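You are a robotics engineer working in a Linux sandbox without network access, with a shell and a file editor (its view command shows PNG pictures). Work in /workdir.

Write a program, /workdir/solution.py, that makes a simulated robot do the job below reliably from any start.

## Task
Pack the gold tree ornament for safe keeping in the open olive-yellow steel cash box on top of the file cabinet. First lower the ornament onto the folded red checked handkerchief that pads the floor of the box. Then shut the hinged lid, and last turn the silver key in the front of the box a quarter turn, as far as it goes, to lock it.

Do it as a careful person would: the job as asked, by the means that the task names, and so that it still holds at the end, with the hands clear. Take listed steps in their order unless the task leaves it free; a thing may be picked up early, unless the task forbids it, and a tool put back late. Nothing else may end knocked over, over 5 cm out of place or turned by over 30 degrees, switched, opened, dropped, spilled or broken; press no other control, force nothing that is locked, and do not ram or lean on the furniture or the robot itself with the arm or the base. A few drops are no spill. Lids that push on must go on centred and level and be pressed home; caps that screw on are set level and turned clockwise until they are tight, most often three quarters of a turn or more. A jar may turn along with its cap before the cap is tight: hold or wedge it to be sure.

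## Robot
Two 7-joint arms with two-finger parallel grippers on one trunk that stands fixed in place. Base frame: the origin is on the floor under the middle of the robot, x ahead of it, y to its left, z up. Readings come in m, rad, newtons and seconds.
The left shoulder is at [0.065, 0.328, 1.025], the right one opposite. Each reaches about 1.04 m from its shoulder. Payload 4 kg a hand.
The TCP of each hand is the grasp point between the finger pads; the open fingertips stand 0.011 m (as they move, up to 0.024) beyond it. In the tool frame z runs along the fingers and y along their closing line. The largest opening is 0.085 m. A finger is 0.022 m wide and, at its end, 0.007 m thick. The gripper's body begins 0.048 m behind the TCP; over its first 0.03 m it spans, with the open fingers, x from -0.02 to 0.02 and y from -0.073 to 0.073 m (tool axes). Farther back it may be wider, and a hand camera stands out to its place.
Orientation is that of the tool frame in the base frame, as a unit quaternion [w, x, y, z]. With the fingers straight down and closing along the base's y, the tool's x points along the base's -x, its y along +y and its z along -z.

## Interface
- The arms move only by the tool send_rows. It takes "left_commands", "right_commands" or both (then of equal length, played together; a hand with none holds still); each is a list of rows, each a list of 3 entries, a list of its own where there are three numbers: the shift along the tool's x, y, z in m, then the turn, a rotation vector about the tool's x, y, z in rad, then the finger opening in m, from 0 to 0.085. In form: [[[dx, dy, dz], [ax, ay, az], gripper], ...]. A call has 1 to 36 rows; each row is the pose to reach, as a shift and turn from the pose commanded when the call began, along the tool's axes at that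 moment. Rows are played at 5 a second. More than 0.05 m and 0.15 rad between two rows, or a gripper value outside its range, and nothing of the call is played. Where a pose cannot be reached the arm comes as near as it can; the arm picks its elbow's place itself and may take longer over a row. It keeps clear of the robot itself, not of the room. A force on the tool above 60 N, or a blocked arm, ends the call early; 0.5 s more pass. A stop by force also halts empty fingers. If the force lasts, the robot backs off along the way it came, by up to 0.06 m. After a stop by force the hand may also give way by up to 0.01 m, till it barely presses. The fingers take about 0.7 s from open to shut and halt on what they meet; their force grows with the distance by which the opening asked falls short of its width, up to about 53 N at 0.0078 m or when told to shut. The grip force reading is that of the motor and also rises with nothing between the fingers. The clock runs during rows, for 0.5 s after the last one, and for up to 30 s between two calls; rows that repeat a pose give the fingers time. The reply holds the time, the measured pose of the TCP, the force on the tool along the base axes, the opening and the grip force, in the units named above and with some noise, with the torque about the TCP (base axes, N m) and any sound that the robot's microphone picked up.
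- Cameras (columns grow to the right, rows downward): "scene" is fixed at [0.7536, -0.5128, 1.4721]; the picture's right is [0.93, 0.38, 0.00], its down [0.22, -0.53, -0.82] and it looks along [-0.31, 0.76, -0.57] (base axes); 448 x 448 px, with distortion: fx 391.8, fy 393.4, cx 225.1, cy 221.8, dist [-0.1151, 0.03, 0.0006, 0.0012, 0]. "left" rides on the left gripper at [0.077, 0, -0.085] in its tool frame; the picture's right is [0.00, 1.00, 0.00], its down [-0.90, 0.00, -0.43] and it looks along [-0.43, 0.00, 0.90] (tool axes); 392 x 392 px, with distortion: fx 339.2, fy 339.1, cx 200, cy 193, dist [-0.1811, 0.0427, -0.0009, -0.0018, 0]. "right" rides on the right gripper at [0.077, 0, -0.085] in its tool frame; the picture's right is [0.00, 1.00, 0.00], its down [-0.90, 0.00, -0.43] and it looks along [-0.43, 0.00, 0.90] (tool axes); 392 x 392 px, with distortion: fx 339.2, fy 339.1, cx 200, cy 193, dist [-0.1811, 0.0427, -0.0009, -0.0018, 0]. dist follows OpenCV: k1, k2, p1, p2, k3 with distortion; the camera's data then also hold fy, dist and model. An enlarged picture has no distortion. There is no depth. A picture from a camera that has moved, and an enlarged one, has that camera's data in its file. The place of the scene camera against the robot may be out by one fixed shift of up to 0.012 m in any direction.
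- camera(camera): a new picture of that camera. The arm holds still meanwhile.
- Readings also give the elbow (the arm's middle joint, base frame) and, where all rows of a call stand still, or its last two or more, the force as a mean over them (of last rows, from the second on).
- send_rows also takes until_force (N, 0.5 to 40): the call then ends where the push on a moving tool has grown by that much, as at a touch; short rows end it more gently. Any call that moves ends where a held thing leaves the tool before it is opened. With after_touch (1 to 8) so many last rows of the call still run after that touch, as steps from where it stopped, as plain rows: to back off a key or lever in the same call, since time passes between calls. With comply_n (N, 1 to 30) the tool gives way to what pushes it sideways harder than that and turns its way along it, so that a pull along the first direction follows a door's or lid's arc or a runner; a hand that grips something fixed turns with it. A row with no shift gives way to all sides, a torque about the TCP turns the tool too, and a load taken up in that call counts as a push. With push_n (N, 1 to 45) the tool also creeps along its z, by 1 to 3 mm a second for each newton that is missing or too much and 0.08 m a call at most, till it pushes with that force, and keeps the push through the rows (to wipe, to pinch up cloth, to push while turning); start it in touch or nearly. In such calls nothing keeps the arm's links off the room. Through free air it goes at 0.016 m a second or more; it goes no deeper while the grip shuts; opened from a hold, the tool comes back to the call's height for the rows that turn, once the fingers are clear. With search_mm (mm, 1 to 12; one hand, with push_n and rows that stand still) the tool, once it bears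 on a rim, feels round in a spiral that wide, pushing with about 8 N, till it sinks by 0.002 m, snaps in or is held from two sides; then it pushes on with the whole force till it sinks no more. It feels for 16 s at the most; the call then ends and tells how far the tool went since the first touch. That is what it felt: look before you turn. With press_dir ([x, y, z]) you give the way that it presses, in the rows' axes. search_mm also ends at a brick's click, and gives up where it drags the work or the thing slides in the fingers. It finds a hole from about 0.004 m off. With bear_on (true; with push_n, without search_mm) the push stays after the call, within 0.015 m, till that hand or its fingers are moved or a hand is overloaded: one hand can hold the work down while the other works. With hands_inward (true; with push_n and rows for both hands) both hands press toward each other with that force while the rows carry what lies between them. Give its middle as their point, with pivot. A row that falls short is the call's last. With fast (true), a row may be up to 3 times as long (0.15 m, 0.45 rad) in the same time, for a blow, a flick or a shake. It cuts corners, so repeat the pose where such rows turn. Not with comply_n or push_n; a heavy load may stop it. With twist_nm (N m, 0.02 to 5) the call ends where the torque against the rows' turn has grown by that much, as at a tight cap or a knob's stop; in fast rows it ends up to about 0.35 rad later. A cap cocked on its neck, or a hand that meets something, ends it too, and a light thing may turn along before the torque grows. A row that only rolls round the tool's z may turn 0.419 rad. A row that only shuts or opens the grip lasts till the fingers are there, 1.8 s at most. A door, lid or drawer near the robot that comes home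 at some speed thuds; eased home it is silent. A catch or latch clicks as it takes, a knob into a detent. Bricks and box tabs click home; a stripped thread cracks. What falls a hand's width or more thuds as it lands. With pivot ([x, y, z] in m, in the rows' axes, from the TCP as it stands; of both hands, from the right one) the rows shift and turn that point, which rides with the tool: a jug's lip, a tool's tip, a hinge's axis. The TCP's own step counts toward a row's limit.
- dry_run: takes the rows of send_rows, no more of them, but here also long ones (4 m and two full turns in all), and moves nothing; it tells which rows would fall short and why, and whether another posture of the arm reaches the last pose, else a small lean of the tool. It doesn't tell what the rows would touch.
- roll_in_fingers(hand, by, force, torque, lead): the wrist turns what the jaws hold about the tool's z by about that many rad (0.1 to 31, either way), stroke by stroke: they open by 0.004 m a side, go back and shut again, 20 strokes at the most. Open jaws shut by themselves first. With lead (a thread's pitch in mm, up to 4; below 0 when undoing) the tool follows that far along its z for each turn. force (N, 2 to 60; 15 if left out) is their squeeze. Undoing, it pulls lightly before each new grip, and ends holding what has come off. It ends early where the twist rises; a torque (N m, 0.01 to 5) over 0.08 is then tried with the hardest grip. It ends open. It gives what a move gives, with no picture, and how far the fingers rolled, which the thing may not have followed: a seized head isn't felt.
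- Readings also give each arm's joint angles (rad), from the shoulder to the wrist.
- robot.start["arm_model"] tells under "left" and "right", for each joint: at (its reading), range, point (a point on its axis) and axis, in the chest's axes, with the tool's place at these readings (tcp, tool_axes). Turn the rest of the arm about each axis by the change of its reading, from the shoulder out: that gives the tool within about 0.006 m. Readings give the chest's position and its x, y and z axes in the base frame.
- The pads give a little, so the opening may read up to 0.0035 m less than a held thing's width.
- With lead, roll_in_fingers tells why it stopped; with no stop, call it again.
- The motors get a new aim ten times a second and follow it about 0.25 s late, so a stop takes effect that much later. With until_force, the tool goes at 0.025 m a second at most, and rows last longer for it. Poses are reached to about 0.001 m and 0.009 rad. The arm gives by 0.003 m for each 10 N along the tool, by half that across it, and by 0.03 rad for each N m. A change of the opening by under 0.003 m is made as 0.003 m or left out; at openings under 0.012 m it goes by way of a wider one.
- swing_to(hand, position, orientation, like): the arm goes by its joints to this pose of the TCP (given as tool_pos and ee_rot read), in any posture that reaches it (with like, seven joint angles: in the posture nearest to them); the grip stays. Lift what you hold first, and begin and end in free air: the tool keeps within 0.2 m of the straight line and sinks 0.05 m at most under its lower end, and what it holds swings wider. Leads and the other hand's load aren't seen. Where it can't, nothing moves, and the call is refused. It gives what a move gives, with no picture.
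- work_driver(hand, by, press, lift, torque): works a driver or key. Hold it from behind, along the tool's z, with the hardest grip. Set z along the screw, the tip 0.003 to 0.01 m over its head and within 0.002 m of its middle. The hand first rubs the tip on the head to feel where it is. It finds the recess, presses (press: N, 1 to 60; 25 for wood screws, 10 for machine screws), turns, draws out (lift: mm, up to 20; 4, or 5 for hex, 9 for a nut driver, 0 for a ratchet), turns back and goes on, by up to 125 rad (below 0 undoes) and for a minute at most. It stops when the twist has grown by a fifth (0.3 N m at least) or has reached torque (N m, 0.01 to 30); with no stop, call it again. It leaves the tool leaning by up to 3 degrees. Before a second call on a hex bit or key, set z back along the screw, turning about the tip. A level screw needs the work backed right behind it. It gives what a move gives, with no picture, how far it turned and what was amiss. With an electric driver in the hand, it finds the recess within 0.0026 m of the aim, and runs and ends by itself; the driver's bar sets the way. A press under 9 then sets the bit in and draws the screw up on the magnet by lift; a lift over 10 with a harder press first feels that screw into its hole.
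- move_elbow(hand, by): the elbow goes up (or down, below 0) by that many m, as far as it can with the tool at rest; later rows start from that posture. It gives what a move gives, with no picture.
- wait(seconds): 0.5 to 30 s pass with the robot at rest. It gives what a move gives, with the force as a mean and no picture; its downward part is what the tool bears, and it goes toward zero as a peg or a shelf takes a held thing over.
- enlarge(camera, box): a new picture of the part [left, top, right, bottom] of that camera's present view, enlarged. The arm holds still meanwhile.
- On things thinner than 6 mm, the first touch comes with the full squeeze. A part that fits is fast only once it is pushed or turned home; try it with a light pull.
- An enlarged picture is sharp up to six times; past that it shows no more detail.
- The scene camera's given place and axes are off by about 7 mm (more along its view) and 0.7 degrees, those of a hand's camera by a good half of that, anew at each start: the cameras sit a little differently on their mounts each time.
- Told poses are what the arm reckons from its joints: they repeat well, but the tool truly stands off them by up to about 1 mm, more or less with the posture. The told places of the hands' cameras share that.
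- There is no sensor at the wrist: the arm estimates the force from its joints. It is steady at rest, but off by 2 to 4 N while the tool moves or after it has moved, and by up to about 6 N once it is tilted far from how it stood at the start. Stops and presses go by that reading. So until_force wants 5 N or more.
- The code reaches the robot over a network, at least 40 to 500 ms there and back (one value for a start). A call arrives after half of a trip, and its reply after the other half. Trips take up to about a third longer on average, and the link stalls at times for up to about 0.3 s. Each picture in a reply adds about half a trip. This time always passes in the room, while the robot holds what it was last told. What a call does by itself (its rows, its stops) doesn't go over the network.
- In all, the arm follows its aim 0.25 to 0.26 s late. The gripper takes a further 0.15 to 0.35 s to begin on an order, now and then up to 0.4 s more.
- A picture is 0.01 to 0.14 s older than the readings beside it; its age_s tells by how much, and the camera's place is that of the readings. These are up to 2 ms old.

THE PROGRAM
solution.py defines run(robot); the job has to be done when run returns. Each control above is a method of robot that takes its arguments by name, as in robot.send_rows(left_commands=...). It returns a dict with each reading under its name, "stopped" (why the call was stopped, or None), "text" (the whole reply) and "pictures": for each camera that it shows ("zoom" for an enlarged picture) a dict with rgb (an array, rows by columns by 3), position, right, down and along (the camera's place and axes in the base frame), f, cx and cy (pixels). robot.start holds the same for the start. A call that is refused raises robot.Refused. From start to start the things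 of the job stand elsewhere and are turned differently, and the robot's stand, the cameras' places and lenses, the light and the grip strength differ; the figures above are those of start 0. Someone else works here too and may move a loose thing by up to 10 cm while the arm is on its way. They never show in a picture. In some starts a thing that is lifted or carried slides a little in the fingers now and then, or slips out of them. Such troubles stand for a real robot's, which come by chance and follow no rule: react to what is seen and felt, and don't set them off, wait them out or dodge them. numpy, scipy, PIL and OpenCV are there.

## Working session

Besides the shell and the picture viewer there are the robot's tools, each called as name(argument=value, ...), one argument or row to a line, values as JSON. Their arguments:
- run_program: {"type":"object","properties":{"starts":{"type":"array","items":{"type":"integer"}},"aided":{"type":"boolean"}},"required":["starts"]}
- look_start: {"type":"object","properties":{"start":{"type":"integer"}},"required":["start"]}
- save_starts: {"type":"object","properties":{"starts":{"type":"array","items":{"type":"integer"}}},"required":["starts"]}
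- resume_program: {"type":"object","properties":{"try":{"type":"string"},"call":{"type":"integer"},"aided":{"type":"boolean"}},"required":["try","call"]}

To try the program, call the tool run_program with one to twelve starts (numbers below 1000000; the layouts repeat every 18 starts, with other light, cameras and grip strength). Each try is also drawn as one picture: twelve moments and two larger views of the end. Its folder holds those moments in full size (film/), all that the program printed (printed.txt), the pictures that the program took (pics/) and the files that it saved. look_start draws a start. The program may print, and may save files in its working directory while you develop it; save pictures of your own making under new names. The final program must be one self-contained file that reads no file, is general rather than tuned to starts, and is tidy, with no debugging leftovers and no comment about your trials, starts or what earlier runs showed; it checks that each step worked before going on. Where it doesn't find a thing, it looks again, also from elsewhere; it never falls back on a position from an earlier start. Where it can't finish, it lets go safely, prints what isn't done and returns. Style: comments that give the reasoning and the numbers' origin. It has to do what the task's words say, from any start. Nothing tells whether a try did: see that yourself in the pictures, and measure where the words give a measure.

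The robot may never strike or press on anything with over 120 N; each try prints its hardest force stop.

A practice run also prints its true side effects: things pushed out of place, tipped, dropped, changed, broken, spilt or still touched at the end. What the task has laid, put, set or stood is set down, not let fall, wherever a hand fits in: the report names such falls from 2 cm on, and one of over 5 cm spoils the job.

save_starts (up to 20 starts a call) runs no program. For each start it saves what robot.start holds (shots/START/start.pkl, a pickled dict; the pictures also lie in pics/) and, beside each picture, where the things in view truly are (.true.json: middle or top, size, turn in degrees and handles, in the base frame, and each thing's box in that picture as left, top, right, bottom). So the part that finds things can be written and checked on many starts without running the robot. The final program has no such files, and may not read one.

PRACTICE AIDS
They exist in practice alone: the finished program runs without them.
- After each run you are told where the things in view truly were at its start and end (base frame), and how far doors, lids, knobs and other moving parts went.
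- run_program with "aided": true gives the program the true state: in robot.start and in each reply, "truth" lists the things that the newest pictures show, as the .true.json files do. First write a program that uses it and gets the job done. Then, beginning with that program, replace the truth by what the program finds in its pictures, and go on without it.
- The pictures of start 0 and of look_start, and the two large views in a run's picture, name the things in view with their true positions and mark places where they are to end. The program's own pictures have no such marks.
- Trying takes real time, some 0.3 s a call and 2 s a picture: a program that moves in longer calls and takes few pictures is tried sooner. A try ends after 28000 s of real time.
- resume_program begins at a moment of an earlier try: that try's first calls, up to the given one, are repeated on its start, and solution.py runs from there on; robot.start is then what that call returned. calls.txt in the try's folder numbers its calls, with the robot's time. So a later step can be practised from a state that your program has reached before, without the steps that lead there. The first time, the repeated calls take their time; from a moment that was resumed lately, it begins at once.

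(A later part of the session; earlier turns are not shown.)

View /tmp/k.png

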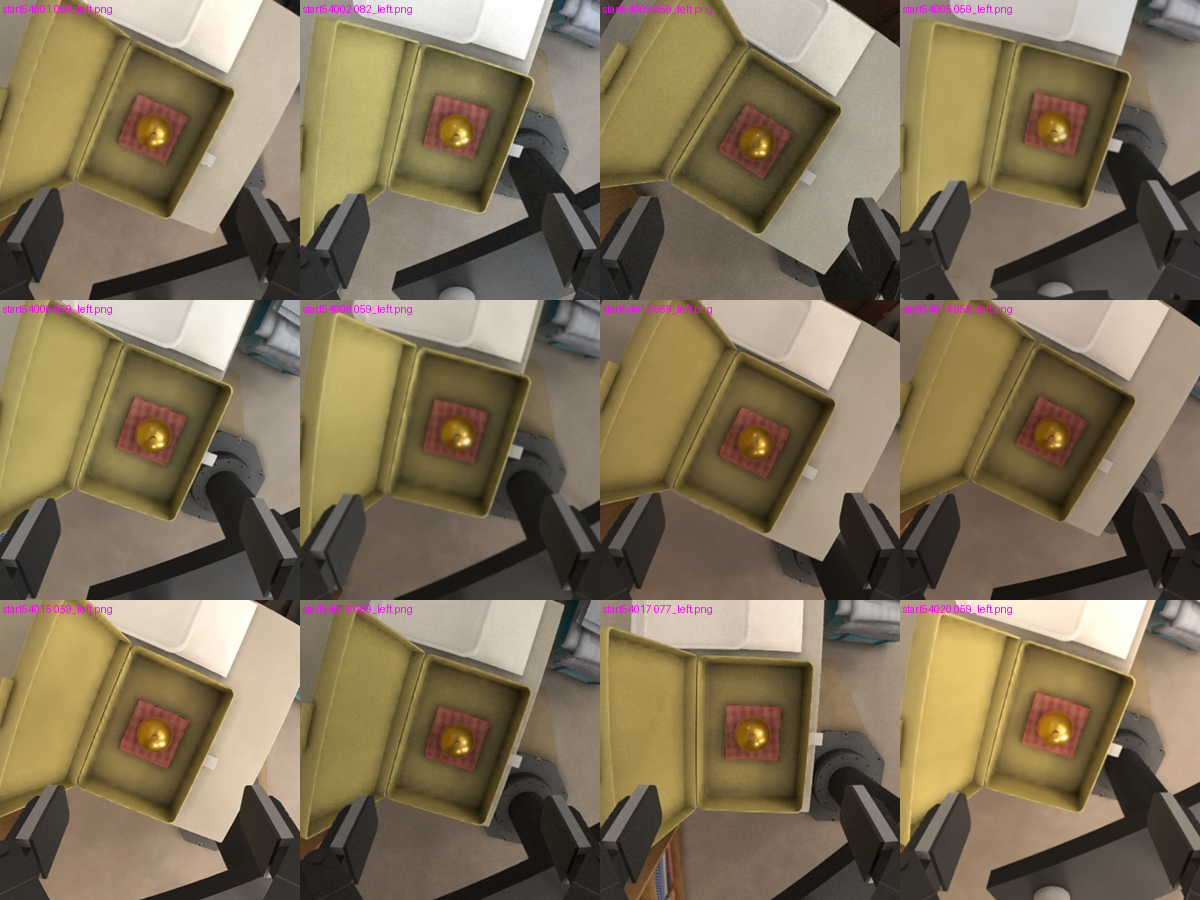

